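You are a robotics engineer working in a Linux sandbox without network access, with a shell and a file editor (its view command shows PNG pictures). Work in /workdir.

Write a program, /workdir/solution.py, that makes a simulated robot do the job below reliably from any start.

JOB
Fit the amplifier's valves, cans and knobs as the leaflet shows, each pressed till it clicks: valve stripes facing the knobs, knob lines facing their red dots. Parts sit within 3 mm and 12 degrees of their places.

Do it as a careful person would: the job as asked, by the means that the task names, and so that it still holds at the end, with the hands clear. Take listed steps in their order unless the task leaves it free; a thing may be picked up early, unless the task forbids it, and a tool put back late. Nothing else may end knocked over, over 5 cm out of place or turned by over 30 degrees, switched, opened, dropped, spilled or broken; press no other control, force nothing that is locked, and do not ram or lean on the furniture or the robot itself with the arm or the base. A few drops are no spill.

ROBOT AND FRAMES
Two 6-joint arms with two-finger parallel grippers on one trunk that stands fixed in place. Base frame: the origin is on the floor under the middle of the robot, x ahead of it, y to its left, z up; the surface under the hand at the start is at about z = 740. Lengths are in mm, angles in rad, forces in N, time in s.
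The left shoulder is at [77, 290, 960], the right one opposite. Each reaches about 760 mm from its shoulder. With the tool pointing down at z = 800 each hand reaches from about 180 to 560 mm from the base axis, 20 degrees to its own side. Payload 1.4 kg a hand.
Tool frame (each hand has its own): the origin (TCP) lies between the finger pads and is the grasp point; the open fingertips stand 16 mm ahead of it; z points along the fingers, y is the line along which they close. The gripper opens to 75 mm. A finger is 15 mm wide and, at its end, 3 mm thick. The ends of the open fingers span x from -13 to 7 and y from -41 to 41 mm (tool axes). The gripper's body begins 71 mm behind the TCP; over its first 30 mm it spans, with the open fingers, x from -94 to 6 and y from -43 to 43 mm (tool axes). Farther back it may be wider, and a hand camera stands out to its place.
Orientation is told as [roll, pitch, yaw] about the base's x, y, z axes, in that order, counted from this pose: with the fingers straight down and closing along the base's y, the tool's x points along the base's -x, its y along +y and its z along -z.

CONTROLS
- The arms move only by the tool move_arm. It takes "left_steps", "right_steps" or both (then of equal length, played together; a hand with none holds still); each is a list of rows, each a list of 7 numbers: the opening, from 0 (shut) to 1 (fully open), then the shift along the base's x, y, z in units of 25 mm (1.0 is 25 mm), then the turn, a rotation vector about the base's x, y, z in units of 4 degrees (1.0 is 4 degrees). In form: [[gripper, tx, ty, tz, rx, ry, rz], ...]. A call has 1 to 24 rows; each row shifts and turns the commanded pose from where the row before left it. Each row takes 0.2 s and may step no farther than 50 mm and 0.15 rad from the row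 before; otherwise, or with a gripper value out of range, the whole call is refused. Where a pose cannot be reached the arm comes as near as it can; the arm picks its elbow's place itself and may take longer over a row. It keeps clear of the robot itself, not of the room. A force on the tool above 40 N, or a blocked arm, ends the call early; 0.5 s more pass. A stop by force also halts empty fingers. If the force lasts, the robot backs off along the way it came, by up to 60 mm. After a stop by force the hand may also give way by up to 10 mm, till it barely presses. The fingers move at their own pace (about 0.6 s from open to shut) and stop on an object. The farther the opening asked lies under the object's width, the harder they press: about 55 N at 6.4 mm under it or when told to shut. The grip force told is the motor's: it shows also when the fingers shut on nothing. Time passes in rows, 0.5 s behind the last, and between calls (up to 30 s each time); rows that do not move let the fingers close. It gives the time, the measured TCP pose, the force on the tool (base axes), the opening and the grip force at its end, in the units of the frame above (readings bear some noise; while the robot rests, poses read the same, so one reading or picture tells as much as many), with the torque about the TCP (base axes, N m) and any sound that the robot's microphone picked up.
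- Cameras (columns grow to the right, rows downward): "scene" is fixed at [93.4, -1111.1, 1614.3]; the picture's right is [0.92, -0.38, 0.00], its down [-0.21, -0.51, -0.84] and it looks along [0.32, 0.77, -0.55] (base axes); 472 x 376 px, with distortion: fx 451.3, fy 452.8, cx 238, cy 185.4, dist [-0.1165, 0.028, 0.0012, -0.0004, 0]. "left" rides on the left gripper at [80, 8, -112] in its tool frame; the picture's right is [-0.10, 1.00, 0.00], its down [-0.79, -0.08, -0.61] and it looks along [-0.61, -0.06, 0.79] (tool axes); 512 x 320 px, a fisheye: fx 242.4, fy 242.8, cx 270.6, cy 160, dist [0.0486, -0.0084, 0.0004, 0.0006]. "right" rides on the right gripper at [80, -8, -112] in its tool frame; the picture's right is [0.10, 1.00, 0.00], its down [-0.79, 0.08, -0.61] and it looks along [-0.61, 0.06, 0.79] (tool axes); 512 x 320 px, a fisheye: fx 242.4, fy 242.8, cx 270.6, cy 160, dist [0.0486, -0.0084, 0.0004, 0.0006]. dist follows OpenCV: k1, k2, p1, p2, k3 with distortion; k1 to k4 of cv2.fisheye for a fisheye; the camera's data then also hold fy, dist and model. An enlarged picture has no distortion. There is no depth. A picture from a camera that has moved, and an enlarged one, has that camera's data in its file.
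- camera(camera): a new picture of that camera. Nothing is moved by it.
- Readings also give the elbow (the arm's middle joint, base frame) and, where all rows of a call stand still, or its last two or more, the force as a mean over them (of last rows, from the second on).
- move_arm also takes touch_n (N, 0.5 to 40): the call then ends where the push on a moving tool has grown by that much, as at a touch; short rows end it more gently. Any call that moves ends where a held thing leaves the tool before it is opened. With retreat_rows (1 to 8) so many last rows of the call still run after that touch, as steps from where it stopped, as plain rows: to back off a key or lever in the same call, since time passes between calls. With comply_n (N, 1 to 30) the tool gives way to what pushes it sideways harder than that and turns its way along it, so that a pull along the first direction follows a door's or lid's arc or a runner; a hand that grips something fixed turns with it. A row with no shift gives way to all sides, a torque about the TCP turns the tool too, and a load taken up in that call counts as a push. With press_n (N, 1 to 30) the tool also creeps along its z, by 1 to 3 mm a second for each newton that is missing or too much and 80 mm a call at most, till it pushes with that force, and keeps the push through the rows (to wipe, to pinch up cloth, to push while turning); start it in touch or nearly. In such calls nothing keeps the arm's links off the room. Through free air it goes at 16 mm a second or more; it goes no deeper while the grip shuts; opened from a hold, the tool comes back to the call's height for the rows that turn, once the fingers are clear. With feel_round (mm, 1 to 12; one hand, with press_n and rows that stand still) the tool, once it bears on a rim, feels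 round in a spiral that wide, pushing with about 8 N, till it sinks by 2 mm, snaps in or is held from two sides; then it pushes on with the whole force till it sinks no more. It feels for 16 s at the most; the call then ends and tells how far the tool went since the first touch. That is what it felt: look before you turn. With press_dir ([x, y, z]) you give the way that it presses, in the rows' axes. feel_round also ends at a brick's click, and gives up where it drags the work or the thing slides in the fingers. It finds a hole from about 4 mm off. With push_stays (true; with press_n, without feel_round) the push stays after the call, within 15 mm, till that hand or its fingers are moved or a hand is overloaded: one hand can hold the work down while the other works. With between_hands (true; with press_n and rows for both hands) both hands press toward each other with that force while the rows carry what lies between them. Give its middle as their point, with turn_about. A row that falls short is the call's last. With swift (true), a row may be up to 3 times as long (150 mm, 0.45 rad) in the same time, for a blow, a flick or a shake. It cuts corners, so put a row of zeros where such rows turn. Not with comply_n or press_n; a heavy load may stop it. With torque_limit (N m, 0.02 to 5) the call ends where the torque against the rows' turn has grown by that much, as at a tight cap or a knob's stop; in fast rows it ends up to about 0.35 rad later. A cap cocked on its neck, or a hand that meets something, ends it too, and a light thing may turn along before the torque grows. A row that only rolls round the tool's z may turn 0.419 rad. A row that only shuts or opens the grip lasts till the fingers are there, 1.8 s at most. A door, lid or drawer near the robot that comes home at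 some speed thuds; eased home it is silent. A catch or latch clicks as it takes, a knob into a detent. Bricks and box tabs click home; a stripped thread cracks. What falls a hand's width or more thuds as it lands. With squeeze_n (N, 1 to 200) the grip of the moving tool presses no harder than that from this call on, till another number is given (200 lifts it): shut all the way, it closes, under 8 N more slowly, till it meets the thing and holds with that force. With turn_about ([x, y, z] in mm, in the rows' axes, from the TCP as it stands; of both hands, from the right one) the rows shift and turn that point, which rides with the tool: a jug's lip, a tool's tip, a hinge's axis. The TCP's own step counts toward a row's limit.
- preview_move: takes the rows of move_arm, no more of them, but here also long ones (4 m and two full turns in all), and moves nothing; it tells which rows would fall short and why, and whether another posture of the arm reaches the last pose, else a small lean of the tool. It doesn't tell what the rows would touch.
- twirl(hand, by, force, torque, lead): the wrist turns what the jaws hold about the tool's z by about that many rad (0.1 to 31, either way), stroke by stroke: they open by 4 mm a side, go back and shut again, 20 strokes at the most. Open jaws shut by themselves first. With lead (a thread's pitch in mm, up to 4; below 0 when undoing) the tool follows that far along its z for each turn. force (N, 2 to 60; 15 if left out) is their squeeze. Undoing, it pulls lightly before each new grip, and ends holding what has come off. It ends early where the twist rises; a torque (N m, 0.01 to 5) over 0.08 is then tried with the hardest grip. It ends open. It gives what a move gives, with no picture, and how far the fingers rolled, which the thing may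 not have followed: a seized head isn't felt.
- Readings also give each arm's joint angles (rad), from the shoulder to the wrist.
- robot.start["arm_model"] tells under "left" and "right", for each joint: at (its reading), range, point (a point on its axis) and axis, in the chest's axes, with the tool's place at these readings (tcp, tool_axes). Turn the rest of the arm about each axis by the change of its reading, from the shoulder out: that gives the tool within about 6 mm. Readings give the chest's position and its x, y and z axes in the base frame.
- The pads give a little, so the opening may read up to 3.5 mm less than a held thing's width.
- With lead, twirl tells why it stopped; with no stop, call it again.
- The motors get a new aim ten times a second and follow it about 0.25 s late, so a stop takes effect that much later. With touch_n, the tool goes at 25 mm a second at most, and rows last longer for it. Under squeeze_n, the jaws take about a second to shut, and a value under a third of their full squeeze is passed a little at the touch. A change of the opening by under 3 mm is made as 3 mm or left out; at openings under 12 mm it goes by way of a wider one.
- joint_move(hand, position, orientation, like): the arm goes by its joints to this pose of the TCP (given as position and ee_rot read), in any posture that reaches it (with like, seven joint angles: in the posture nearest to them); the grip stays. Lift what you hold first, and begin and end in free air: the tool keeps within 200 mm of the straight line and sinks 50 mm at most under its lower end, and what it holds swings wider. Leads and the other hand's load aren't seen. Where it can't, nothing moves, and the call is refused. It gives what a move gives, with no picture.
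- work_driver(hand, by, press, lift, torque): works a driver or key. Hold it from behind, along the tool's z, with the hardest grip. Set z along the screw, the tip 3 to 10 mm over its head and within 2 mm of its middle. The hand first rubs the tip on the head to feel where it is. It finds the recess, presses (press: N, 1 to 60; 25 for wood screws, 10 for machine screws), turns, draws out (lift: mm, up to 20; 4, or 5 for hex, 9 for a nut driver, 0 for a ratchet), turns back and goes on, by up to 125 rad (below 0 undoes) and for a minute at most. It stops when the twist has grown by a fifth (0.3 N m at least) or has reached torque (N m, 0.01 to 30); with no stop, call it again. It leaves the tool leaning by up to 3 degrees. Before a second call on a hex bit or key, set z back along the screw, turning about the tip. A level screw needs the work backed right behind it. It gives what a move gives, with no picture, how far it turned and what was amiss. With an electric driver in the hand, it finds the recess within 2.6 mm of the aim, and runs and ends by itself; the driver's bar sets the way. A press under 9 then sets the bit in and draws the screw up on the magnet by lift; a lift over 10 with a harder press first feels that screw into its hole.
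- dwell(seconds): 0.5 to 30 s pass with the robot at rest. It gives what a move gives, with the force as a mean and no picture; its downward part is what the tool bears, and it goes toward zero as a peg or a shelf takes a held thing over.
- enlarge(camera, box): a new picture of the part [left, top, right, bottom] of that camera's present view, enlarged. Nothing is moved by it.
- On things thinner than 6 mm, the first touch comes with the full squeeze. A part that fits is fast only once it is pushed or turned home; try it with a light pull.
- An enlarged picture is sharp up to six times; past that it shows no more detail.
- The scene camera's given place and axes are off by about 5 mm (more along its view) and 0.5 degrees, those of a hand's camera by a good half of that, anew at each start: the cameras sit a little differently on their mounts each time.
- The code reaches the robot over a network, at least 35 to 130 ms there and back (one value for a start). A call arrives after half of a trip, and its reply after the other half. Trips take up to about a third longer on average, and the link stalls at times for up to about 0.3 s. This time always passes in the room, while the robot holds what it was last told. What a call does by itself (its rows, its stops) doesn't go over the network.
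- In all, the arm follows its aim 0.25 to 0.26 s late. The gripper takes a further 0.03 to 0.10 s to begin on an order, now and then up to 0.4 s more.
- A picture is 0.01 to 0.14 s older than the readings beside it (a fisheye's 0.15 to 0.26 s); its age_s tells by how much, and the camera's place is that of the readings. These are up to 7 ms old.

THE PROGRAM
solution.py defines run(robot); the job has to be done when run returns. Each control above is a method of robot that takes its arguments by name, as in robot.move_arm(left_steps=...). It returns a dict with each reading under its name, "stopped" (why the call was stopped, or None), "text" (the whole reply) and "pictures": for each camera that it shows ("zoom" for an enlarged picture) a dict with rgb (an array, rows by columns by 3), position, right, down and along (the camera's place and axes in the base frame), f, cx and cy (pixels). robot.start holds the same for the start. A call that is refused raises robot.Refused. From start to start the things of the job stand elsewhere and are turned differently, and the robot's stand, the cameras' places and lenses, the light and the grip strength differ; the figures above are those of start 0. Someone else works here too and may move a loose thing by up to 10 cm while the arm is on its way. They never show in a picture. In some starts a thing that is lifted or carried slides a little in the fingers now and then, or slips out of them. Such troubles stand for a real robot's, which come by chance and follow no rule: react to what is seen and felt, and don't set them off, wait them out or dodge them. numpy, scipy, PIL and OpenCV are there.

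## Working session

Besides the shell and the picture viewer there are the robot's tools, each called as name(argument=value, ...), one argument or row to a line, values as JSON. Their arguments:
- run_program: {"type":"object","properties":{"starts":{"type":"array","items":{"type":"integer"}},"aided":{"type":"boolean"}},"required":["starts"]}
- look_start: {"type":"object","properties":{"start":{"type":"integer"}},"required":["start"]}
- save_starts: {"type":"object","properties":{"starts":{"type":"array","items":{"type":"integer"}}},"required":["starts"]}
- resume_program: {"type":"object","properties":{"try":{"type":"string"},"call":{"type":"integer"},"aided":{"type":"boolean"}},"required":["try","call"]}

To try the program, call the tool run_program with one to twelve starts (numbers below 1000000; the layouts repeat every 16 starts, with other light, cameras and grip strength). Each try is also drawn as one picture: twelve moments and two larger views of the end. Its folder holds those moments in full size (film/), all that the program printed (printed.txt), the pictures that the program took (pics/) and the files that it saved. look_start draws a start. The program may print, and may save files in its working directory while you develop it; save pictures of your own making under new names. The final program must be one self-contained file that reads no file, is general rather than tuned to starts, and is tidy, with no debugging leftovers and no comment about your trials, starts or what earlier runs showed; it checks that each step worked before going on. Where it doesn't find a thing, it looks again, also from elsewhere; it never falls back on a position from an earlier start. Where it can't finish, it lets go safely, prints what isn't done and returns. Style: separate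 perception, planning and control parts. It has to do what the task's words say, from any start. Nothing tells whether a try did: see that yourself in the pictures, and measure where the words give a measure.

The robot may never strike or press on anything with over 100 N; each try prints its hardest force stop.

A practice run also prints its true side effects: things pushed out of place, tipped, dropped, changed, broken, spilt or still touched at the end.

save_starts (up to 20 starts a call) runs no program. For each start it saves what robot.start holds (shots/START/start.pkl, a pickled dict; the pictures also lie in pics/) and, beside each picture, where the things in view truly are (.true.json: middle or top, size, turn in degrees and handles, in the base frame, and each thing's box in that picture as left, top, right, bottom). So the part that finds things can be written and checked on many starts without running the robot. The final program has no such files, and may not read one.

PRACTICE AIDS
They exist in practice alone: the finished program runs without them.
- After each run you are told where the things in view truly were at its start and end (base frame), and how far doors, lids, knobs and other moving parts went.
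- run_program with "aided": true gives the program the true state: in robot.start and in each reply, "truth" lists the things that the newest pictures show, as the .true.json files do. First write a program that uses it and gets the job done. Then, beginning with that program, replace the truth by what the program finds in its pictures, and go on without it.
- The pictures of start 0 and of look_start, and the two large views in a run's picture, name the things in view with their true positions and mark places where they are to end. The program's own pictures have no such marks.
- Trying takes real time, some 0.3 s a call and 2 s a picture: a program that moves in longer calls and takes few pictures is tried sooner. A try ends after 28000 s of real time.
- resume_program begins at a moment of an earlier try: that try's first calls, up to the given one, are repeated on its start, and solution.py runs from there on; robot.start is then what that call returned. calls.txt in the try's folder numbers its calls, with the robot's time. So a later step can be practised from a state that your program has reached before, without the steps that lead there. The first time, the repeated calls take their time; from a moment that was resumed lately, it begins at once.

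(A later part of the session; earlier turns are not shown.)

run_program(
  starts=[92,94,95,96,97,99,100,102,103,104,105,106],
  aided=true,
)

```text
start 92: the program ran to its end; ended at 1401 s after 696 calls; force stops 0; side effects: none; picture: runs/032_start92/film.png
truly, at the start (base frame, mm): valve amplifier middle [519.0, 28.0, 796.0], turned -3.0 degrees; rectifier valve middle [697.0, 298.0, 758.0], turned 161.0 degrees; power valve middle [610.0, 330.0, 794.0], turned -96.0 degrees; power valve middle [697.0, -313.0, 755.0], turned 179.0 degrees; driver valve middle [463.0, 383.0, 755.0], turned -165.0 degrees; driver valve middle [575.0, -264.0, 781.0], turned -130.0 degrees; screening can middle [536.0, 217.0, 780.0], turned -127.0 degrees; screening can middle [605.0, -163.0, 780.0], turned 91.0 degrees; tone knob middle [449.0, 220.0, 749.0], turned -21.0 degrees; volume knob middle [509.0, -245.0, 767.0], turned 62.0 degrees; tone knob middle [475.0, -306.0, 749.0], turned 42.0 degrees; valve board middle [550.0, 280.0, 749.0], turned -76.0 degrees; knob board middle [575.0, -230.0, 749.0], turned -90.0 degrees
truly, at the end (base frame, mm): valve amplifier middle [519.0, 28.0, 796.0], turned -3.0 degrees; rectifier valve middle [522.0, 90.0, 830.0], turned -3.0 degrees; power valve middle [411.0, 29.0, 831.0], turned -2.0 degrees; power valve middle [627.0, 20.0, 831.0], turned -3.0 degrees; driver valve middle [559.0, 21.0, 818.0], turned -2.0 degrees; driver valve middle [479.0, 24.0, 818.0], turned -1.0 degrees; screening can middle [479.0, 24.0, 830.0], turned 118.0 degrees; screening can middle [559.0, 21.0, 830.0], turned -90.0 degrees; tone knob middle [434.0, -38.0, 804.0], turned -3.0 degrees; volume knob middle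 [516.0, -39.0, 804.0], turned -4.0 degrees; tone knob middle [598.0, -45.0, 804.0], turned -5.0 degrees; valve board middle [550.0, 280.0, 749.0], turned -76.0 degrees; knob board middle [575.0, -230.0, 749.0], turned -90.0 degrees
All parts are fitted and have clicked home.

start 94: the program ran to its end; ended at 1576 s after 752 calls; force stops 0; side effects: none; picture: runs/032_start94/film.png
truly, at the start (base frame, mm): valve amplifier middle [525.0, 120.0, 796.0], turned -90.0 degrees; rectifier valve middle [595.0, 336.0, 793.0], turned -55.0 degrees; power valve middle [675.0, 422.0, 759.0], turned 99.0 degrees; power valve middle [606.0, -158.0, 794.0], turned -35.0 degrees; driver valve middle [459.0, 490.0, 755.0], turned -173.0 degrees; driver valve middle [536.0, -163.0, 781.0], turned -125.0 degrees; screening can middle [525.0, 336.0, 792.0], turned -91.0 degrees; screening can middle [581.0, -94.0, 780.0], turned 44.0 degrees; tone knob middle [448.0, 394.0, 767.0], turned 92.0 degrees; volume knob middle [454.0, -77.0, 767.0], turned -87.0 degrees; tone knob middle [457.0, -268.0, 752.0], turned 124.0 degrees; valve board middle [525.0, 370.0, 749.0], turned -90.0 degrees; knob board middle [533.0, -130.0, 749.0], turned -85.0 degrees
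truly, at the end (base frame, mm): valve amplifier middle [525.0, 120.0, 796.0], turned -90.0 degrees; rectifier valve middle [587.0, 120.0, 830.0], turned -91.0 degrees; power valve middle [521.0, 228.0, 831.0], turned -89.0 degrees; power valve middle [521.0, 12.0, 831.0], turned -90.0 degrees; driver valve middle [519.0, 80.0, 818.0], turned -91.0 degrees; driver valve middle [519.0, 160.0, 818.0], turned -92.0 degrees; screening can middle [519.0, 160.0, 830.0], turned -62.0 degrees; screening can middle [575.0, -54.0, 774.0], turned 86.0 degrees; tone knob middle [447.0, 394.0, 767.0], turned 92.0 degrees; volume knob middle [455.0, -80.0, 767.0], turned -89.0 degrees; tone knob middle [457.0, -268.0, 752.0], turned 124.0 degrees; valve board middle [524.0, 370.0, 749.0], turned -89.0 degrees; knob board middle [533.0, -135.0, 749.0], turned -87.0 degrees
Trying again: the screening can does not click in this place, and may belong in the other.
Trying again: the right hand is held up on its way to a screening can.
Trying again: the right hand is held up on its way to a screening can.
Trying again: the right hand is held up on its way to a screening can.
Trying again: the right hand is held up on its way to a screening can.
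Trying again: the right hand is held up on its way to a screening can.
Trying again: the right hand cannot get at a screening can.
Trying again: the right hand cannot get at a screening can.
Trying again: the right hand cannot get at a screening can.
Trying again: the right hand cannot get at a screening can.
Trying again: the right hand cannot get at a screening can.
Trying again: the right hand cannot get at a screening can.
Trying again: the right hand cannot get at a screening can.
Trying again: the right hand cannot get at a screening can.
Trying again: the right hand cannot get at a screening can.
Trying again: the right hand cannot get at a screening can.
Trying again: the right hand cannot get at a screening can.
Trying again: the right hand cannot get at a screening can.
Trying again: the right hand cannot get at a screening can.
Trying again: the right hand cannot get at a screening can.
Trying again: the right hand cannot get at a screening can.
Trying again: the right hand cannot get at a screening can.
Trying again: the right hand cannot get at a screening can.
Trying again: the right hand cannot get at a screening can.
Trying again: the right hand cannot get at a screening can.
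Trying again: the right hand cannot get at a screening can.
Trying again: the right hand cannot get at a screening can.
Trying again: the right hand cannot get at a screening can.
Trying again: the right hand cannot get at a screening can.
Trying again: the right hand cannot get at a screening can.
Trying again: the right hand cannot get at a screening can.
Trying again: the right hand cannot get at a screening can.
Stopping: too many tries have come to nothing.
Not fitted: screening can, volume knob, tone knob, tone knob.

start 95: the program ran to its end; ended at 1425 s after 741 calls; force stops 0; side effects: none; picture: runs/032_start95/film.png
truly, at the start (base frame, mm): valve amplifier middle [490.0, 44.0, 796.0], turned 7.0 degrees; rectifier valve middle [709.0, 288.0, 758.0], turned 125.0 degrees; power valve middle [758.0, 339.0, 755.0], turned -157.0 degrees; power valve middle [564.0, -314.0, 755.0], turned 101.0 degrees; driver valve middle [470.0, 394.0, 755.0], turned -72.0 degrees; driver valve middle [544.0, -209.0, 781.0], turned -130.0 degrees; screening can middle [480.0, 177.0, 779.0], turned -97.0 degrees; screening can middle [512.0, -131.0, 780.0], turned 71.0 degrees; tone knob middle [465.0, 320.0, 767.0], turned -105.0 degrees; volume knob middle [618.0, -128.0, 767.0], turned -107.0 degrees; tone knob middle [474.0, -209.0, 767.0], turned -35.0 degrees; valve board middle [549.0, 296.0, 749.0], turned -97.0 degrees; knob board middle [544.0, -175.0, 749.0], turned -90.0 degrees
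truly, at the end (base frame, mm): valve amplifier middle [490.0, 44.0, 796.0], turned 7.0 degrees; rectifier valve middle [483.0, 105.0, 830.0], turned 5.0 degrees; power valve middle [598.0, 53.0, 831.0], turned 7.0 degrees; power valve middle [384.0, 27.0, 831.0], turned 6.0 degrees; driver valve middle [451.0, 33.0, 818.0], turned 9.0 degrees; driver valve middle [531.0, 43.0, 818.0], turned 8.0 degrees; screening can middle [451.0, 33.0, 830.0], turned -111.0 degrees; screening can middle [531.0, 43.0, 830.0], turned -111.0 degrees; tone knob middle [417.0, -36.0, 804.0], turned 5.0 degrees; volume knob middle [499.0, -24.0, 804.0], turned 6.0 degrees; tone knob middle [580.0, -16.0, 804.0], turned 3.0 degrees; valve board middle [549.0, 296.0, 749.0], turned -97.0 degrees; knob board middle [544.0, -175.0, 749.0], turned -90.0 degrees
Trying again: the rectifier valve has slid in the left hand.
Trying again: the rectifier valve has slid in the left hand.
All parts are fitted and have clicked home.

start 96: the program ran to its end; ended at 1293 s after 673 calls; force stops 0; side effects: none; picture: runs/032_start96/film.png
truly, at the start (base frame, mm): valve amplifier middle [447.0, -80.0, 796.0], turned 176.0 degrees; rectifier valve middle [595.0, 136.0, 793.0], turned -55.0 degrees; power valve middle [597.0, 305.0, 755.0], turned 179.0 degrees; power valve middle [648.0, -414.0, 755.0], turned -47.0 degrees; driver valve middle [525.0, 204.0, 781.0], turned -75.0 degrees; driver valve middle [508.0, -346.0, 781.0], turned -128.0 degrees; screening can middle [463.0, 114.0, 780.0], turned 116.0 degrees; screening can middle [494.0, -260.0, 780.0], turned -43.0 degrees; tone knob middle [455.0, 170.0, 767.0], turned -50.0 degrees; volume knob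 middle [430.0, -319.0, 767.0], turned 99.0 degrees; tone knob middle [453.0, -375.0, 767.0], turned 175.0 degrees; knob board middle [507.0, -312.0, 749.0], turned -88.0 degrees
truly, at the end (base frame, mm): valve amplifier middle [447.0, -80.0, 796.0], turned 176.0 degrees; rectifier valve middle [443.0, -142.0, 830.0], turned 176.0 degrees; power valve middle [555.0, -85.0, 831.0], turned 175.0 degrees; power valve middle [340.0, -68.0, 831.0], turned 177.0 degrees; driver valve middle [408.0, -71.0, 818.0], turned 176.0 degrees; driver valve middle [488.0, -77.0, 818.0], turned 175.0 degrees; screening can middle [488.0, -77.0, 830.0], turned 164.0 degrees; screening can middle [408.0, -71.0, 830.0], turned 3.0 degrees; tone knob middle [534.0, -17.0, 804.0], turned 179.0 degrees; volume knob middle [452.0, -13.0, 804.0], turned 174.0 degrees; tone knob middle [371.0, -4.0, 804.0], turned 176.0 degrees; knob board middle [507.0, -312.0, 749.0], turned -88.0 degrees; valve board middle [525.0, 170.0, 749.0], turned -90.0 degrees
Trying again: the screening can does not click in this place, and may belong in the other.
All parts are fitted and have clicked home.

start 97: the program ran to its end; ended at 1303 s after 691 calls; force stops 0; side effects: none; picture: runs/032_start97/film.png
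truly, at the start (base frame, mm): valve amplifier middle [523.0, 10.0, 796.0], turned -87.0 degrees; rectifier valve middle [648.0, 226.0, 759.0], turned 91.0 degrees; power valve middle [383.0, 405.0, 755.0], turned 178.0 degrees; power valve middle [633.0, -309.0, 755.0], turned -5.0 degrees; driver valve middle [525.0, 304.0, 781.0], turned -75.0 degrees; driver valve middle [506.0, -365.0, 755.0], turned -87.0 degrees; screening can middle [525.0, 236.0, 792.0], turned -90.0 degrees; screening can middle [525.0, -196.0, 792.0], turned -90.0 degrees; tone knob middle [443.0, 240.0, 767.0], turned -120.0 degrees; volume knob middle [455.0, -196.0, 767.0], turned -120.0 degrees; tone knob middle [455.0, -264.0, 767.0], turned -35.0 degrees; knob board middle [525.0, -230.0, 749.0], turned -90.0 degrees
truly, at the end (base frame, mm): valve amplifier middle [523.0, 10.0, 796.0], turned -87.0 degrees; rectifier valve middle [585.0, 14.0, 830.0], turned -87.0 degrees; power valve middle [526.0, -98.0, 831.0], turned -86.0 degrees; power valve middle [513.0, 118.0, 831.0], turned -89.0 degrees; driver valve middle [515.0, 50.0, 818.0], turned -86.0 degrees; screening can middle [515.0, 50.0, 830.0], turned -136.0 degrees; screening can middle [520.0, -30.0, 830.0], turned -80.0 degrees; tone knob middle [448.0, 88.0, 804.0], turned -88.0 degrees; volume knob middle [455.0, 6.0, 804.0], turned -88.0 degrees; tone knob middle [458.0, -76.0, 804.0], turned -93.0 degrees; valve board middle [525.0, 270.0, 749.0], turned -90.0 degrees; knob board middle [525.0, -230.0, 749.0], turned -90.0 degrees
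Trying again: the left hand is held up on its way to a rectifier valve.
Trying again: a rectifier valve is not where it was.
All parts are fitted and have clicked home.

start 99: the program ran to its end; ended at 1471 s after 765 calls; force stops 0; side effects: none; picture: runs/032_start99/film.png
truly, at the start (base frame, mm): valve amplifier middle [462.0, 79.0, 796.0], turned -87.0 degrees; rectifier valve middle [644.0, 299.0, 759.0], turned 116.0 degrees; power valve middle [592.0, 361.0, 794.0], turned -107.0 degrees; power valve middle [629.0, -220.0, 794.0], turned -39.0 degrees; driver valve middle [368.0, 356.0, 755.0], turned -77.0 degrees; driver valve middle [559.0, -221.0, 781.0], turned -129.0 degrees; screening can middle [509.0, 322.0, 780.0], turned 109.0 degrees; screening can middle [467.0, -145.0, 779.0], turned -18.0 degrees; tone knob middle [438.0, 272.0, 767.0], turned -75.0 degrees; volume knob middle [636.0, -143.0, 767.0], turned 95.0 degrees; tone knob middle [464.0, -229.0, 767.0], turned 76.0 degrees; valve board middle [524.0, 323.0, 749.0], turned -87.0 degrees; knob board middle [559.0, -187.0, 749.0], turned -89.0 degrees
truly, at the end (base frame, mm): valve amplifier middle [462.0, 79.0, 796.0], turned -87.0 degrees; rectifier valve middle [524.0, 82.0, 830.0], turned -86.0 degrees; power valve middle [453.0, 187.0, 831.0], turned -89.0 degrees; power valve middle [463.0, -29.0, 831.0], turned -86.0 degrees; driver valve middle [454.0, 119.0, 818.0], turned -89.0 degrees; driver valve middle [458.0, 39.0, 818.0], turned -89.0 degrees; screening can middle [454.0, 119.0, 830.0], turned 143.0 degrees; screening can middle [458.0, 39.0, 830.0], turned 8.0 degrees; tone knob middle [388.0, 158.0, 804.0], turned -89.0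 degrees; volume knob middle [394.0, 76.0, 804.0], turned -87.0 degrees; tone knob middle [396.0, -6.0, 804.0], turned -89.0 degrees; valve board middle [524.0, 323.0, 749.0], turned -87.0 degrees; knob board middle [559.0, -187.0, 749.0], turned -89.0 degrees
Trying again: the left hand has no proper hold of a rectifier valve.
Trying again: a rectifier valve is not where it was.
Trying again: the screening can does not click in this place, and may belong in the other.
All parts are fitted and have clicked home.

start 100: the program ran to its end; ended at 1504 s after 771 calls; force stops 0; side effects: none; picture: runs/032_start100/film.png
truly, at the start (base frame, mm): valve amplifier middle [448.0, 38.0, 796.0], turned -4.0 degrees; rectifier valve middle [646.0, 296.0, 758.0], turned 163.0 degrees; power valve middle [595.0, 304.0, 794.0], turned -110.0 degrees; power valve middle [591.0, -261.0, 794.0], turned -40.0 degrees; driver valve middle [394.0, 347.0, 755.0], turned 151.0 degrees; driver valve middle [363.0, -212.0, 755.0], turned -95.0 degrees; screening can middle [525.0, 236.0, 792.0], turned -90.0 degrees; screening can middle [548.0, -177.0, 780.0], turned -126.0 degrees; tone knob middle [411.0, 238.0, 749.0], turned -98.0 degrees; volume knob middle [612.0, -150.0, 758.0], turned -180.0 degrees; tone knob middle [442.0, -339.0, 749.0], turned 89.0 degrees; valve board middle [525.0, 270.0, 749.0], turned -90.0 degrees; knob board middle [522.0, -227.0, 749.0], turned -90.0 degrees
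truly, at the end (base frame, mm): valve amplifier middle [448.0, 38.0, 796.0], turned -4.0 degrees; rectifier valve middle [453.0, 100.0, 830.0], turned -4.0 degrees; power valve middle [340.0, 42.0, 831.0], turned -5.0 degrees; power valve middle [555.0, 26.0, 831.0], turned -5.0 degrees; driver valve middle [408.0, 35.0, 818.0], turned -5.0 degrees; driver valve middle [487.0, 29.0, 818.0], turned -3.0 degrees; screening can middle [408.0, 35.0, 830.0], turned -124.0 degrees; screening can middle [487.0, 29.0, 830.0], turned 115.0 degrees; tone knob middle [525.0, -38.0, 804.0], turned -6.0 degrees; volume knob middle [443.0, -30.0, 804.0], turned 2.0 degrees; tone knob middle [361.0, -26.0, 804.0], turned -5.0 degrees; valve board middle [525.0, 270.0, 749.0], turned -90.0 degrees; knob board middle [522.0, -227.0, 749.0], turned -91.0 degrees
Trying again: the left hand cannot get at a rectifier valve.
Trying again: the left hand cannot get at a rectifier valve.
Trying again: a screening can is not where it was.
All parts are fitted and have clicked home.

start 102: the program ran to its end; ended at 1321 s after 691 calls; force stops 0; side effects: none; picture: runs/032_start102/film.png
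truly, at the start (base frame, mm): valve amplifier middle [523.0, -87.0, 796.0], turned -90.0 degrees; rectifier valve middle [602.0, 141.0, 793.0], turned -63.0 degrees; power valve middle [626.0, 313.0, 755.0], turned -18.0 degrees; power valve middle [596.0, -369.0, 794.0], turned -35.0 degrees; driver valve middle [542.0, 218.0, 781.0], turned -83.0 degrees; driver valve middle [526.0, -376.0, 781.0], turned -125.0 degrees; screening can middle [512.0, 137.0, 780.0], turned -24.0 degrees; screening can middle [456.0, -345.0, 780.0], turned 19.0 degrees; tone knob middle [479.0, 204.0, 767.0], turned 142.0 degrees; volume knob middle [576.0, -290.0, 767.0], turned -71.0 degrees; tone knob middle [433.0, -405.0, 767.0], turned -27.0 degrees; knob board middle [523.0, -342.0, 749.0], turned -85.0 degrees
truly, at the end (base frame, mm): valve amplifier middle [523.0, -87.0, 796.0], turned -90.0 degrees; rectifier valve middle [585.0, -86.0, 830.0], turned -90.0 degrees; power valve middle [520.0, -195.0, 831.0], turned -91.0 degrees; power valve middle [518.0, 21.0, 831.0], turned -90.0 degrees; driver valve middle [517.0, -127.0, 818.0], turned -90.0 degrees; screening can middle [517.0, -47.0, 830.0], turned 76.0 degrees; screening can middle [517.0, -127.0, 830.0], turned 168.0 degrees; tone knob middle [453.0, -5.0, 804.0], turned -89.0 degrees; volume knob middle [455.0, -87.0, 804.0], turned -91.0 degrees; tone knob middle [454.0, -169.0, 804.0], turned -87.0 degrees; knob board middle [523.0, -342.0, 749.0], turned -85.0 degrees; valve board middle [537.0, 184.0, 749.0], turned -98.0 degrees
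Trying again: the left arm: stopped in row 5 (left hand): the held thing left the tool; the commanded pose is now the measured one.
Trying again: a driver valve is not where it was.
Trying again: the screening can does not click in this place, and may belong in the other.
All parts are fitted and have clicked home.

start 103: the program ran to its end; ended at 1585 s after 769 calls; force stops 0; side effects: none; picture: runs/032_start103/film.png
truly, at the start (base frame, mm): valve amplifier middle [443.0, 106.0, 796.0], turned 3.0 degrees; rectifier valve middle [646.0, 359.0, 758.0], turned -18.0 degrees; power valve middle [546.0, 505.0, 755.0], turned -55.0 degrees; power valve middle [674.0, -221.0, 755.0], turned 104.0 degrees; driver valve middle [534.0, 442.0, 777.0], turned -84.0 degrees; driver valve middle [524.0, -148.0, 781.0], turned -132.0 degrees; screening can middle [519.0, 317.0, 792.0], turned -92.0 degrees; screening can middle [552.0, -11.0, 761.0], turned 94.0 degrees; tone knob middle [381.0, 340.0, 749.0], turned 141.0 degrees; volume knob middle [644.0, -81.0, 749.0], turned -29.0 degrees; tone knob middle [410.0, -166.0, 749.0], turned 85.0 degrees; valve board middle [521.0, 351.0, 749.0], turned -92.0 degrees; knob board middle [525.0, -114.0, 749.0], turned -92.0 degrees
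truly, at the end (base frame, mm): valve amplifier middle [443.0, 106.0, 796.0], turned 3.0 degrees; rectifier valve middle [440.0, 168.0, 830.0], turned 1.0 degrees; power valve middle [336.0, 98.0, 831.0], turned -3.0 degrees; power valve middle [551.0, 107.0, 831.0], turned 3.0 degrees; driver valve middle [483.0, 102.0, 818.0], turned 3.0 degrees; driver valve middle [404.0, 99.0, 818.0], turned 3.0 degrees; screening can middle [404.0, 99.0, 830.0], turned -131.0 degrees; screening can middle [483.0, 102.0, 830.0], turned 52.0 degrees; tone knob middle [528.0, 40.0, 804.0], turned -3.0 degrees; volume knob middle [446.0, 39.0, 804.0], turned 3.0 degrees; tone knob middle [364.0, 33.0, 804.0], turned 3.0 degrees; valve board middle [521.0, 351.0, 749.0], turned -92.0 degrees; knob board middle [525.0, -114.0, 749.0], turned -92.0 degrees
Trying again: the left hand cannot get at a screening can.
Trying again: the right hand cannot get at a screening can.
Trying again: the right hand cannot get at a screening can.
Trying again: the right hand cannot get at a screening can.
Trying again: the right hand cannot get at a screening can.
Trying again: the right hand cannot get at a screening can.
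Trying again: the right hand cannot get at a screening can.
Trying again: the right hand cannot get at a screening can.
Trying again: the right hand cannot get at a screening can.
Trying again: the right hand cannot get at a screening can.
All parts are fitted and have clicked home.

start 104: the program ran to its end; ended at 1409 s after 706 calls; force stops 0; side effects: none; picture: runs/032_start104/film.png
truly, at the start (base frame, mm): valve amplifier middle [451.0, 36.0, 796.0], turned 1.0 degrees; rectifier valve middle [639.0, 252.0, 759.0], turned 104.0 degrees; power valve middle [453.0, 453.0, 755.0], turned 91.0 degrees; power valve middle [358.0, -193.0, 755.0], turned -91.0 degrees; driver valve middle [342.0, 347.0, 755.0], turned -2.0 degrees; driver valve middle [525.0, -214.0, 781.0], turned -130.0 degrees; screening can middle [525.0, 286.0, 792.0], turned -90.0 degrees; screening can middle [701.0, -142.0, 762.0], turned -6.0 degrees; tone knob middle [372.0, 259.0, 749.0], turned 86.0 degrees; volume knob middle [435.0, -131.0, 767.0], turned -36.0 degrees; tone knob middle [443.0, -290.0, 752.0], turned 44.0 degrees; valve board middle [525.0, 320.0, 749.0], turned -90.0 degrees; knob board middle [525.0, -180.0, 749.0], turned -90.0 degrees
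truly, at the end (base frame, mm): valve amplifier middle [451.0, 36.0, 796.0], turned 1.0 degrees; rectifier valve middle [450.0, 98.0, 830.0], turned 2.0 degrees; power valve middle [343.0, 30.0, 831.0], turned -3.0 degrees; power valve middle [559.0, 34.0, 831.0], turned 1.0 degrees; driver valve middle [411.0, 30.0, 818.0], turned -2.0 degrees; driver valve middle [491.0, 31.0, 818.0], turned 2.0 degrees; screening can middle [411.0, 30.0, 830.0], turned 174.0 degrees; screening can middle [491.0, 31.0, 830.0], turned 76.0 degrees; tone knob middle [534.0, -32.0, 804.0], turned 4.0 degrees; volume knob middle [452.0, -32.0, 804.0], turned 2.0 degrees; tone knob middle [370.0, -35.0, 804.0], turned 0.0 degrees; valve board middle [525.0, 320.0, 749.0], turned -90.0 degrees; knob board middle [525.0, -180.0, 749.0], turned -90.0 degrees
Trying again: the screening can does not click in this place, and may belong in the other.
All parts are fitted and have clicked home.

start 105: the program ran to its end; ended at 1394 s after 736 calls; force stops 0; side effects: none; picture: runs/032_start105/film.png
truly, at the start (base frame, mm): valve amplifier middle [484.0, -32.0, 796.0], turned -13.0 degrees; rectifier valve middle [586.0, 189.0, 793.0], turned -52.0 degrees; power valve middle [683.0, 260.0, 755.0], turned 93.0 degrees; power valve middle [594.0, -328.0, 794.0], turned -42.0 degrees; driver valve middle [512.0, 304.0, 755.0], turned 108.0 degrees; driver valve middle [524.0, -325.0, 781.0], turned -132.0 degrees; screening can middle [486.0, 162.0, 780.0], turned 84.0 degrees; screening can middle [695.0, -234.0, 762.0], turned 16.0 degrees; tone knob middle [418.0, 230.0, 767.0], turned -157.0 degrees; volume knob middle [373.0, -247.0, 749.0],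 turned -168.0 degrees; tone knob middle [440.0, -344.0, 767.0], turned 69.0 degrees; knob board middle [526.0, -291.0, 749.0], turned -92.0 degrees; valve board middle [515.0, 219.0, 749.0], turned -87.0 degrees
truly, at the end (base frame, mm): valve amplifier middle [484.0, -32.0, 796.0], turned -13.0 degrees; rectifier valve middle [498.0, 28.0, 830.0], turned -13.0 degrees; power valve middle [378.0, -12.0, 831.0], turned -12.0 degrees; power valve middle [589.0, -60.0, 831.0], turned -14.0 degrees; driver valve middle [444.0, -29.0, 818.0], turned -14.0 degrees; driver valve middle [522.0, -47.0, 818.0], turned -13.0 degrees; screening can middle [444.0, -29.0, 830.0], turned -71.0 degrees; screening can middle [522.0, -47.0, 830.0], turned 46.0 degrees; tone knob middle [389.0, -82.0, 804.0], turned -14.0 degrees; volume knob middle [469.0, -98.0, 804.0], turned -13.0 degrees; tone knob middle [549.0, -119.0, 804.0], turned -13.0 degrees; knob board middle [526.0, -291.0, 749.0], turned -92.0 degrees; valve board middle [515.0, 220.0, 749.0], turned -87.0 degrees
Trying again: the left arm: stopped in row 11 (left hand): the held thing left the tool; the commanded pose is now the measured one.
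Trying again: the left hand cannot get at a driver valve.
Trying again: the screening can does not click in this place, and may belong in the other.
All parts are fitted and have clicked home.

start 106: the program ran to its end; ended at 1172 s after 610 calls; force stops 0; side effects: none; picture: runs/032_start106/film.png
truly, at the start (base frame, mm): valve amplifier middle [465.0, 12.0, 796.0], turned -24.0 degrees; rectifier valve middle [595.0, 236.0, 793.0], turned -55.0 degrees; power valve middle [742.0, 288.0, 755.0], turned -26.0 degrees; power valve middle [595.0, -264.0, 794.0], turned -40.0 degrees; driver valve middle [525.0, 304.0, 781.0], turned -75.0 degrees; driver valve middle [525.0, -264.0, 781.0], turned -130.0 degrees; screening can middle [525.0, 236.0, 792.0], turned -90.0 degrees; screening can middle [525.0, -196.0, 792.0], turned -90.0 degrees; tone knob middle [468.0, 156.0, 749.0], turned 171.0 degrees; volume knob middle [433.0, -210.0, 767.0], turned -141.0 degrees; tone knob middle [455.0, -264.0, 767.0], turned -35.0 degrees; valve board middle [525.0, 270.0, 749.0], turned -90.0 degrees; knob board middle [525.0, -230.0, 749.0], turned -90.0 degrees
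truly, at the end (base frame, mm): valve amplifier middle [465.0, 12.0, 796.0], turned -24.0 degrees; rectifier valve middle [490.0, 69.0, 830.0], turned -25.0 degrees; power valve middle [365.0, 52.0, 831.0], turned -25.0 degrees; power valve middle [562.0, -35.0, 831.0], turned -22.0 degrees; driver valve middle [426.0, 23.0, 818.0], turned -26.0 degrees; driver valve middle [499.0, -9.0, 818.0], turned -25.0 degrees; screening can middle [426.0, 23.0, 830.0], turned -114.0 degrees; screening can middle [499.0, -9.0, 830.0], turned -104.0 degrees; tone knob middle [512.0, -85.0, 804.0], turned -24.0 degrees; volume knob middle [438.0, -50.0, 804.0], turned -24.0 degrees; tone knob middle [362.0, -18.0, 804.0], turned -23.0 degrees; valve board middle [525.0, 270.0, 749.0], turned -90.0 degrees; knob board middle [525.0, -230.0, 749.0], turned -90.0 degrees
Trying again: a power valve is not where it was.
Trying again: a screening can is not where it was.
All parts are fitted and have clicked home.
```

```bash
cd /workdir; ls runs | tail -15; tail -5 dev/net7.log; ps aux | grep net.py | head; wc -l src/*.py; grep heard runs/032*/out.txt | grep -v snap | cut -c1-200 | head -30
```

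```text
031_start87
031_start89
031_start91
032_start100
032_start102
032_start103
032_start104
032_start105
032_start106
032_start92
032_start94
032_start95
032_start96
032_start97
032_start99
7000 2409 [0.4218 0.0157 0.0082 0.0056]
7500 2561 [0.4347 0.016  0.0082 0.0055]
8000 2694 [0.4211 0.0148 0.0084 0.0055]
8500 2802 [0.4208 0.0142 0.0095 0.0052]
9000 2927 [0.4029 0.0157 0.0089 0.0054]
agent    15057  0.0  0.0   4320  2644 ?        S    01:40   0:00 grep net.py
    18 src/0_head.py
   164 src/a_geometry.py
   160 src/b_things.py
   295 src/c_amplifier.py
   457 src/d_parts.py
   143 src/d_scene.py
   558 src/e_planning.py
   157 src/f_control.py
   645 src/g_job.py
  1359 src/z_weights.py
  3956 total
runs/032_start105/out.txt:   585 #302    >> move_arm heard: thud | stopped in row 11 (left hand): the held thing left the tool; the commanded pose is now the measured one
```

```bash
cd /workdir; sed -n 1,330p src/g_job.py
```

```text
# ======================================================================================
# The job
# ======================================================================================

class Rig:
    """Moves the arms through the scene and looks at it. At most one part is held at a time."""
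    SEEN_BALLS = 70     # a hand's camera sees only so many of its own arm's balls

    def __init__(self, robot):
        self.scene = Scene()
        self.calibration = self.scene.calibration
        self.arms = Arms(robot, self.calibration)
        self.rng = np.random.default_rng(0)
        self.holder = self.part = self.grasp = None

    def hold(self, hand, part, grasp):
        self.holder, self.part, self.grasp = hand, part, grasp

    def held(self):
        """The held part, at the pose that the readings give."""
        self.part.pose = self.arms.tool(self.holder) @ inverse(self.grasp)
        return self.part

    def carried(self, hand):
        balls = hand_balls(hand, self.arms.width(hand))
        return np.vstack([balls, part_balls(self.part.kind, inverse(self.grasp))]) if hand == self.holder else balls

    def arm(self, hand, tools=()):
        """Balls that cover an arm where it is and at the tool poses."""
        q = [self.arms.joints(hand)] + [self.calibration.joints(hand, T)[0] for T in tools]
        centres, radii = arm_balls(self.calibration, hand, np.array(q), self.carried(hand))
        return centres.reshape(-1, 3), np.tile(radii, len(q))

    def body(self, hand):
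        """Balls that cover an arm without what it holds."""
        return arm_balls(self.calibration, hand, self.arms.joints(hand), hand_balls(hand, self.arms.width(hand)))

    def room(self, hand, other_tools=()):
        return Room(self.calibration, hand, self.scene.obstacles(), self.arm(OTHER[hand], other_tools))

    def rooms_alone(self, without=None):
        """Each arm's room with the other arm out of the way."""
        return {hand: Room(self.calibration, hand, self.scene.obstacles(without)) for hand in HANDS}

    def go(self, hand, q):
        path = plan_trip(self.room(hand), self.arms.joints(hand), q, self.carried(hand), self.rng)
        if not path and OTHER[hand] != self.holder and self.park(OTHER[hand]):
            path = plan_trip(self.room(hand), self.arms.joints(hand), q, self.carried(hand), self.rng)
        if not path:
            raise Trouble(f"the {hand} arm finds no clear way")
        self.arms.travel(hand, path)

    def go_to(self, hand, tool):
        q, margin = self.calibration.joints(hand, tool)
        if margin < 0.01:
            raise Trouble(f"the {hand} arm cannot reach its goal")
        self.go(hand, q)

    def park(self, hand):
        """Takes an arm out of the way; tells whether it had to move."""
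        q = self.calibration.joints(hand, pose(turn(2, 0.5 * SIDE[hand]) @ TOOL_DOWN, (250, 400 * SIDE[hand], 960)))[0]
        if joint_travel(q, self.arms.joints(hand)) < 30:
            return False
        path = plan_trip(self.room(hand), self.arms.joints(hand), q, self.carried(hand), self.rng)
        if not path:
            raise Trouble(f"the {hand} arm finds no way to its resting place")
        self.arms.follow(hand, path)
        return True

    def make_way(self, hand, tools):
        """Parks the other arm if it is near where this one is going."""
        centres, radii = self.arm(hand, tools)
        count = len(radii) // (len(tools) + 1)
        if ball_gap(centres[count:], radii[count:], *self.arm(OTHER[hand])) < 60:
            self.park(OTHER[hand])

    def escape(self, hand):
        """Draws a hand out from among things."""
        room, carried = self.room(hand), self.carried(hand)
        for _ in range(2):
            if room.clearance(self.arms.joints(hand)[None], carried)[0] < 10:
                tool = plan_escape(room, self.arms.tool(hand), carried)
                if tool is not None:
                    self.arms.slide(hand, tool, 8)

    def look(self, hand, target, radius, search=False):
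        view = self.arms.look(hand, target, radius)
        view.balls = tuple(np.concatenate([own[:self.SEEN_BALLS], other]) for own, other in zip(self.body(hand), self.body(OTHER[hand])))
        view.labels = self.scene.segmenter(view.rgb, view.scale(target))
        self.scene.fix_on_plate(view, search)
        return view

    def move_to_view(self, hand, target, distances, earlier, worth=None, other_tools=(), flattest=25):
        """Takes a camera to a new view of the target; tells whether there was one."""
        solids, balls = self.scene.solids(), self.body(OTHER[hand])
        worth = worth or (lambda eyes: 4 * clear_share(eyes, target + 80 * CIRCLE[::30] + 20 * UP, solids, balls))
        q = plan_view(self.room(hand, other_tools), self.arms.joints(hand), self.carried(hand),
                      target, distances, earlier, worth, self.rng, flattest)
        if q is None:
            return False
        try:
            self.go(hand, q)
        except Trouble as trouble:
            print(f"Leaving out a view: {trouble}.")
            self.escape(hand)
            return False
        return True

    def move_to_part(self, hand, part, earlier, mark=2.0, flattest=15):
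        """Takes a camera to a new view of a part."""
        solids, balls = self.scene.solids(part), self.body(OTHER[hand])
        return self.move_to_view(hand, part.middle, (150, 450), earlier,
                                 lambda eyes: sight_worth(part, eyes, solids, balls, mark), flattest=flattest)

    def move_to_post(self, hand, part, earlier, way):
        """Takes a camera out of the other hand's way, to where it will see the part that this holds at its
        first pose, and from another side than that hand's own camera."""
        holder, solids = OTHER[hand], self.scene.solids()
        balls = arm_balls(self.calibration, holder, self.calibration.joints(holder, way[0])[0],
                          hand_balls(holder, self.arms.width(holder)))
        ray = unit((way[0] @ self.calibration.mount(holder))[:3, 3] - part.middle)

        def worth(eyes):
            apart = np.minimum((1 - np.abs(unit(eyes - part.middle) @ ray)) / 0.35, 1)
            return 2 * apart * sight_worth(part, eyes, solids, balls)

        return self.move_to_view(hand, part.middle, (150, 450), earlier, worth, way, 22)

    def find_amplifier(self, hand):
        """Views of the amplifier's plate, as many as it takes to calibrate the arm."""
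        views, placed, count = [], 0, max(1, 6 - len(self.calibration.sightings[hand]))
        self.park(OTHER[hand])
        for attempt in range(count + 8):
            if placed or (self.calibration.places and attempt < 2):
                target, radius, distances = self.calibration.amplifier[:3, 3], 150, (200, 300)
            else:
                target, radius, distances = np.array([470, 0, PLATE_Z]) + 100 * CIRCLE[attempt * 137 % 360] * (attempt > 1), 210, (260, 330)
            if self.move_to_view(hand, target, distances, views, flattest=40 if placed else 55):
                views.append(self.look(hand, target, radius, search=True))
                placed += views[-1].dots >= 12
            if placed == count:
                return views
        raise Trouble("the amplifier is not to be seen")

    def scan(self, hand, views, enough):
        """Adds views of the leaflet, and of a hand's side of the table until all of it is seen well enough."""
        mine = []
        self.park(OTHER[hand])
        for _ in range(8):
            target, seen = self.scene.least_seen(views, SIDE[hand])
            if seen > enough:
                break
            if self.move_to_view(hand, target, (260, 400), mine[-3:], flattest=35):
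                mine.append(self.look(hand, target, 180))
                views.append(mine[-1])
        for side in (-1, 1) * (self.scene.leaflet is None):
            target = np.array([780, 130 * side + 60 * SIDE[hand], 860])
            if self.move_to_view(hand, target, (380, 520), [], flattest=15):
                views.append(self.look(hand, target, 330))

    def survey(self):
        """Looks over the whole table, and again more closely while a thing is missing."""
        views = []
        for sweep, enough in enumerate((3.0, 4.4)):
            for hand in HANDS[::(-1) ** sweep]:
                views += [] if sweep else self.find_amplifier(hand)
                self.scan(hand, views, enough)
            for view in views:
                if not view.dots:
                    view.move_to(self.calibration.camera(view))
                view.slack = 1.5
            self.scene.map(views)
            if self.scene.complete():
                return

    def review(self):
        """Looks the amplifier over to see that the fitted parts are still in their places."""
        views, target = [], self.calibration.amplifier[:3, 3] + 20 * UP
        for hand in HANDS:
            self.park(OTHER[hand])
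            for _ in range(2):
                if self.move_to_view(hand, target, (230, 330), views, flattest=40):
                    views.append(self.look(hand, target, 170))
        self.scene.strike_missing(views)


class Fitter(Rig):
    """The skills of the job, each of which checks that it worked."""
    PATIENCE = 30   # steps in a row that fit no further part
    HELD_PRESSES = (25, 30, 34)
    TOP_PRESSES = (28, 34, 39, 43)
    SEARCH = [(0, 0, 0), (0, 0, 0), (1.3, 0, 0), (-1.3, 0, 0), (0, 1.3, 0), (0, -1.3, 0), (0, 0, 10), (0, 0, -10)]  # x, y, degrees

    def __init__(self, robot):
        super().__init__(robot)
        self.shunned = []       # tool poses tried since the last part went home
        self.doubted = []       # where a last look has cast doubt on a part since then
        self.top_presses = []   # the tries left for a part that did not click in the grip
        self.places = []        # where the held part is to go, then where else it may be tried
        self.shaken = False     # whether there has been trouble since the held part was last inspected

    def examine(self, part, hand):
        """Looks closely at a loose part and at what is round it; gives the part as it is found, and the views."""
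        views, middle = [], part.middle
        self.make_way(hand, [pose(TOOL_DOWN, middle * [0.7, 1, 1] + 120 * UP)])
        for _ in range(3):
            if self.move_to_part(hand, part, views):
                views.append(self.look(hand, middle, 105))
        self.scene.revise_near(views, middle)
        there = [found for found in self.scene.loose_parts(part.kind) if np.linalg.norm(found.middle - middle) < 20]
        if not there:
            raise Trouble(f"a {part.kind.name} is not where it was")
        return there[0], views

    def choose(self, kind):
        """The part of a kind to fit next, its place, and the hand that should pick it."""
        if not self.scene.loose_parts(kind):
            self.survey()
        parts, places = self.scene.loose_parts(kind)[:3], self.scene.open_places(kind)
        if not parts:
            raise Trouble(f"no {kind.name} is to be seen")
        picks = {}
        for part, place in itertools.product(parts, places):
            rooms = self.rooms_alone(part)
            values = grasp_values(rooms, kind, self.scene.home(kind, place))
            picks[part, place] = min((plan_pick(rooms[hand], part, values[hand], self.shunned) for hand in HANDS),
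                                     key=lambda pick: pick.cost)

        def total(choice):
            rest = [pick.cost for (part, place), pick in picks.items() if part is not choice[0] and place != choice[1]]
            stands_there = overlap(choice[0], Part(kind, self.scene.home(kind, choice[1])))
            return 1.01 * min(picks[choice].cost, 50) + min(rest + [40]) - 100 * stands_there

        part, place = min(picks, key=total)
        return part, place, picks[part, place].hand or HANDS[int(part.middle[1] < 0)]

    def pick_up(self, part, place, hand):
        part, views = self.examine(part, hand)
        kind, rooms = part.kind, self.rooms_alone(part)
        values = grasp_values(rooms, kind, self.scene.home(kind, place))
        pick = plan_pick(rooms[hand], part, values[hand], self.shunned)
        if pick.hand is None:
            raise Trouble(f"the {hand} hand cannot get at a {kind.name}")
        self.make_way(hand, pick.way)
        self.arms.set_opening(hand, pick.opening)
        self.shunned.append(pick.way[-1])
        self.go_to(hand, pick.way[0])
        way = self.sight_in(hand, part, views, pick.way)
        for tool in [backed_off(way[1], 22), backed_off(way[1], 8), *way[1:]]:
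            self.arms.reach(hand, tool, 6, 1.5, 3)
        if np.linalg.norm(self.arms.miss(hand, way[-1])) > 4:
            raise Trouble(f"the {hand} hand is held up on its way to a {kind.name}")
        self.scene.loose.remove(part)
        part.may_have_rolled(10 if part.lying else part.kind.roll_in_grip)
        rise = max(30, kind.hover + 8) if abs(part.pose[2, 3] - PLATE_Z) < 12 else 30
        self.grip(hand, part, pick.grasp)
        self.arms.slide(hand, shifted(self.arms.tool(hand), rise * UP), 8)
        self.check_grip()

    def sight_in(self, hand, part, views, way):
        """The way to a part, corrected by a last look from where it begins. If that look disagrees
        a second time with the closer ones before it, those are believed."""
        view = self.look(hand, part.middle, 0.5 * part.kind.top + 35)
        solids = self.scene.solids(part)
        for earlier in views:
            earlier.slack = max(earlier.slack, 1.2)
        view.slack = 0.2
        T = fit_outlines(outlines_of(part.kind), part.pose, views + [view], solids, near_pose(part.kind, part.pose, 3, 0.03))[0]
        score, sight = agreement(part.kind, T[None], [view], solids)
        pad = apply(way[-1], PAD)
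        shift = apply(T @ inverse(part.pose), pad) - pad
        if sight[0] > 0.25 and score[0] < 0.5 or np.linalg.norm(shift) > 5:
            if any(np.linalg.norm(middle - part.middle) < 4 for middle in self.doubted):
                return way
            self.doubted.append(part.middle)
            self.shunned.pop()
            raise Trouble(f"a {part.kind.name} seems to have moved")
        part.pose = shifted(part.pose, shift)
        return shifted(way, shift)

    def grip(self, hand, part, grasp):
        self.arms.shut(hand)
        self.hold(hand, part, grasp)
        self.check_grip()

    def gripping(self, hand, kind):
        return 0.6 * kind.width_at(kind.top - 6) < self.arms.width(hand) < kind.width + 4

    def check_grip(self):
        if not self.gripping(self.holder, self.part.kind):
            raise Trouble(f"the {self.holder} hand has no proper hold of a {self.part.kind.name}")

    def look_at_held(self, hand):
        part = self.held()
        view = self.look(hand, part.middle, 0.5 * part.kind.top + 60)
        if part.kind in (VOLUME, TONE):     # in the shade of the fingers their colours are alike
            view.labels[part.kind.label] = cv2.add(view.labels[BLACK_KNOB], view.labels[RED_KNOB])
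        return view

    def measure_held(self, views, play):
        """Learns from views how the held part sits in the fingers; tells whether that is certain.
        One view is not enough for a part that seems to have slid."""
        part, tool, solids = self.held(), self.arms.tool(self.holder), self.scene.solids()
        T, score, sight = fit_held(part.kind, part.pose, tool, views, solids, play)
        if sight > 0.2 and score < 0.45:
            return False
        shift, angle = np.linalg.norm(apply(T, part.kind.middle) - part.middle), distance(T, part.pose)[1] / DEG
        if angle > 8:
            part.may_have_rolled(angle / 2 if angle < 40 else 180)
        part.pose = T
        read_mark(part, views, solids)
        self.grasp = inverse(part.pose) @ tool
        return len(views) > 1 or shift < 7 and angle < 15

    def inspect(self):
        """Finds out how the held part sits and where its mark is; tells whether it could be made out at all."""
        hand = self.holder
        seen = self.measure_held([self.look_at_held(hand)], 1) and not self.shaken
        self.shaken = False
        for _ in range(3):
            if seen and self.part.oriented():
                break
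            q = plan_showing(self.rooms_alone()[hand], self.arms.joints(hand), self.part, self.grasp, self.rng)
            if q is not None:
                self.make_way(hand, [self.calibration.tool(hand, q)])
                self.go(hand, q)
            views = [self.look_at_held(hand)]
            if self.move_to_part(OTHER[hand], self.held(), views * (not seen), mark=12, flattest=-20):
                views.append(self.look_at_held(OTHER[hand]))
                views[-1].slack = 2.0
```

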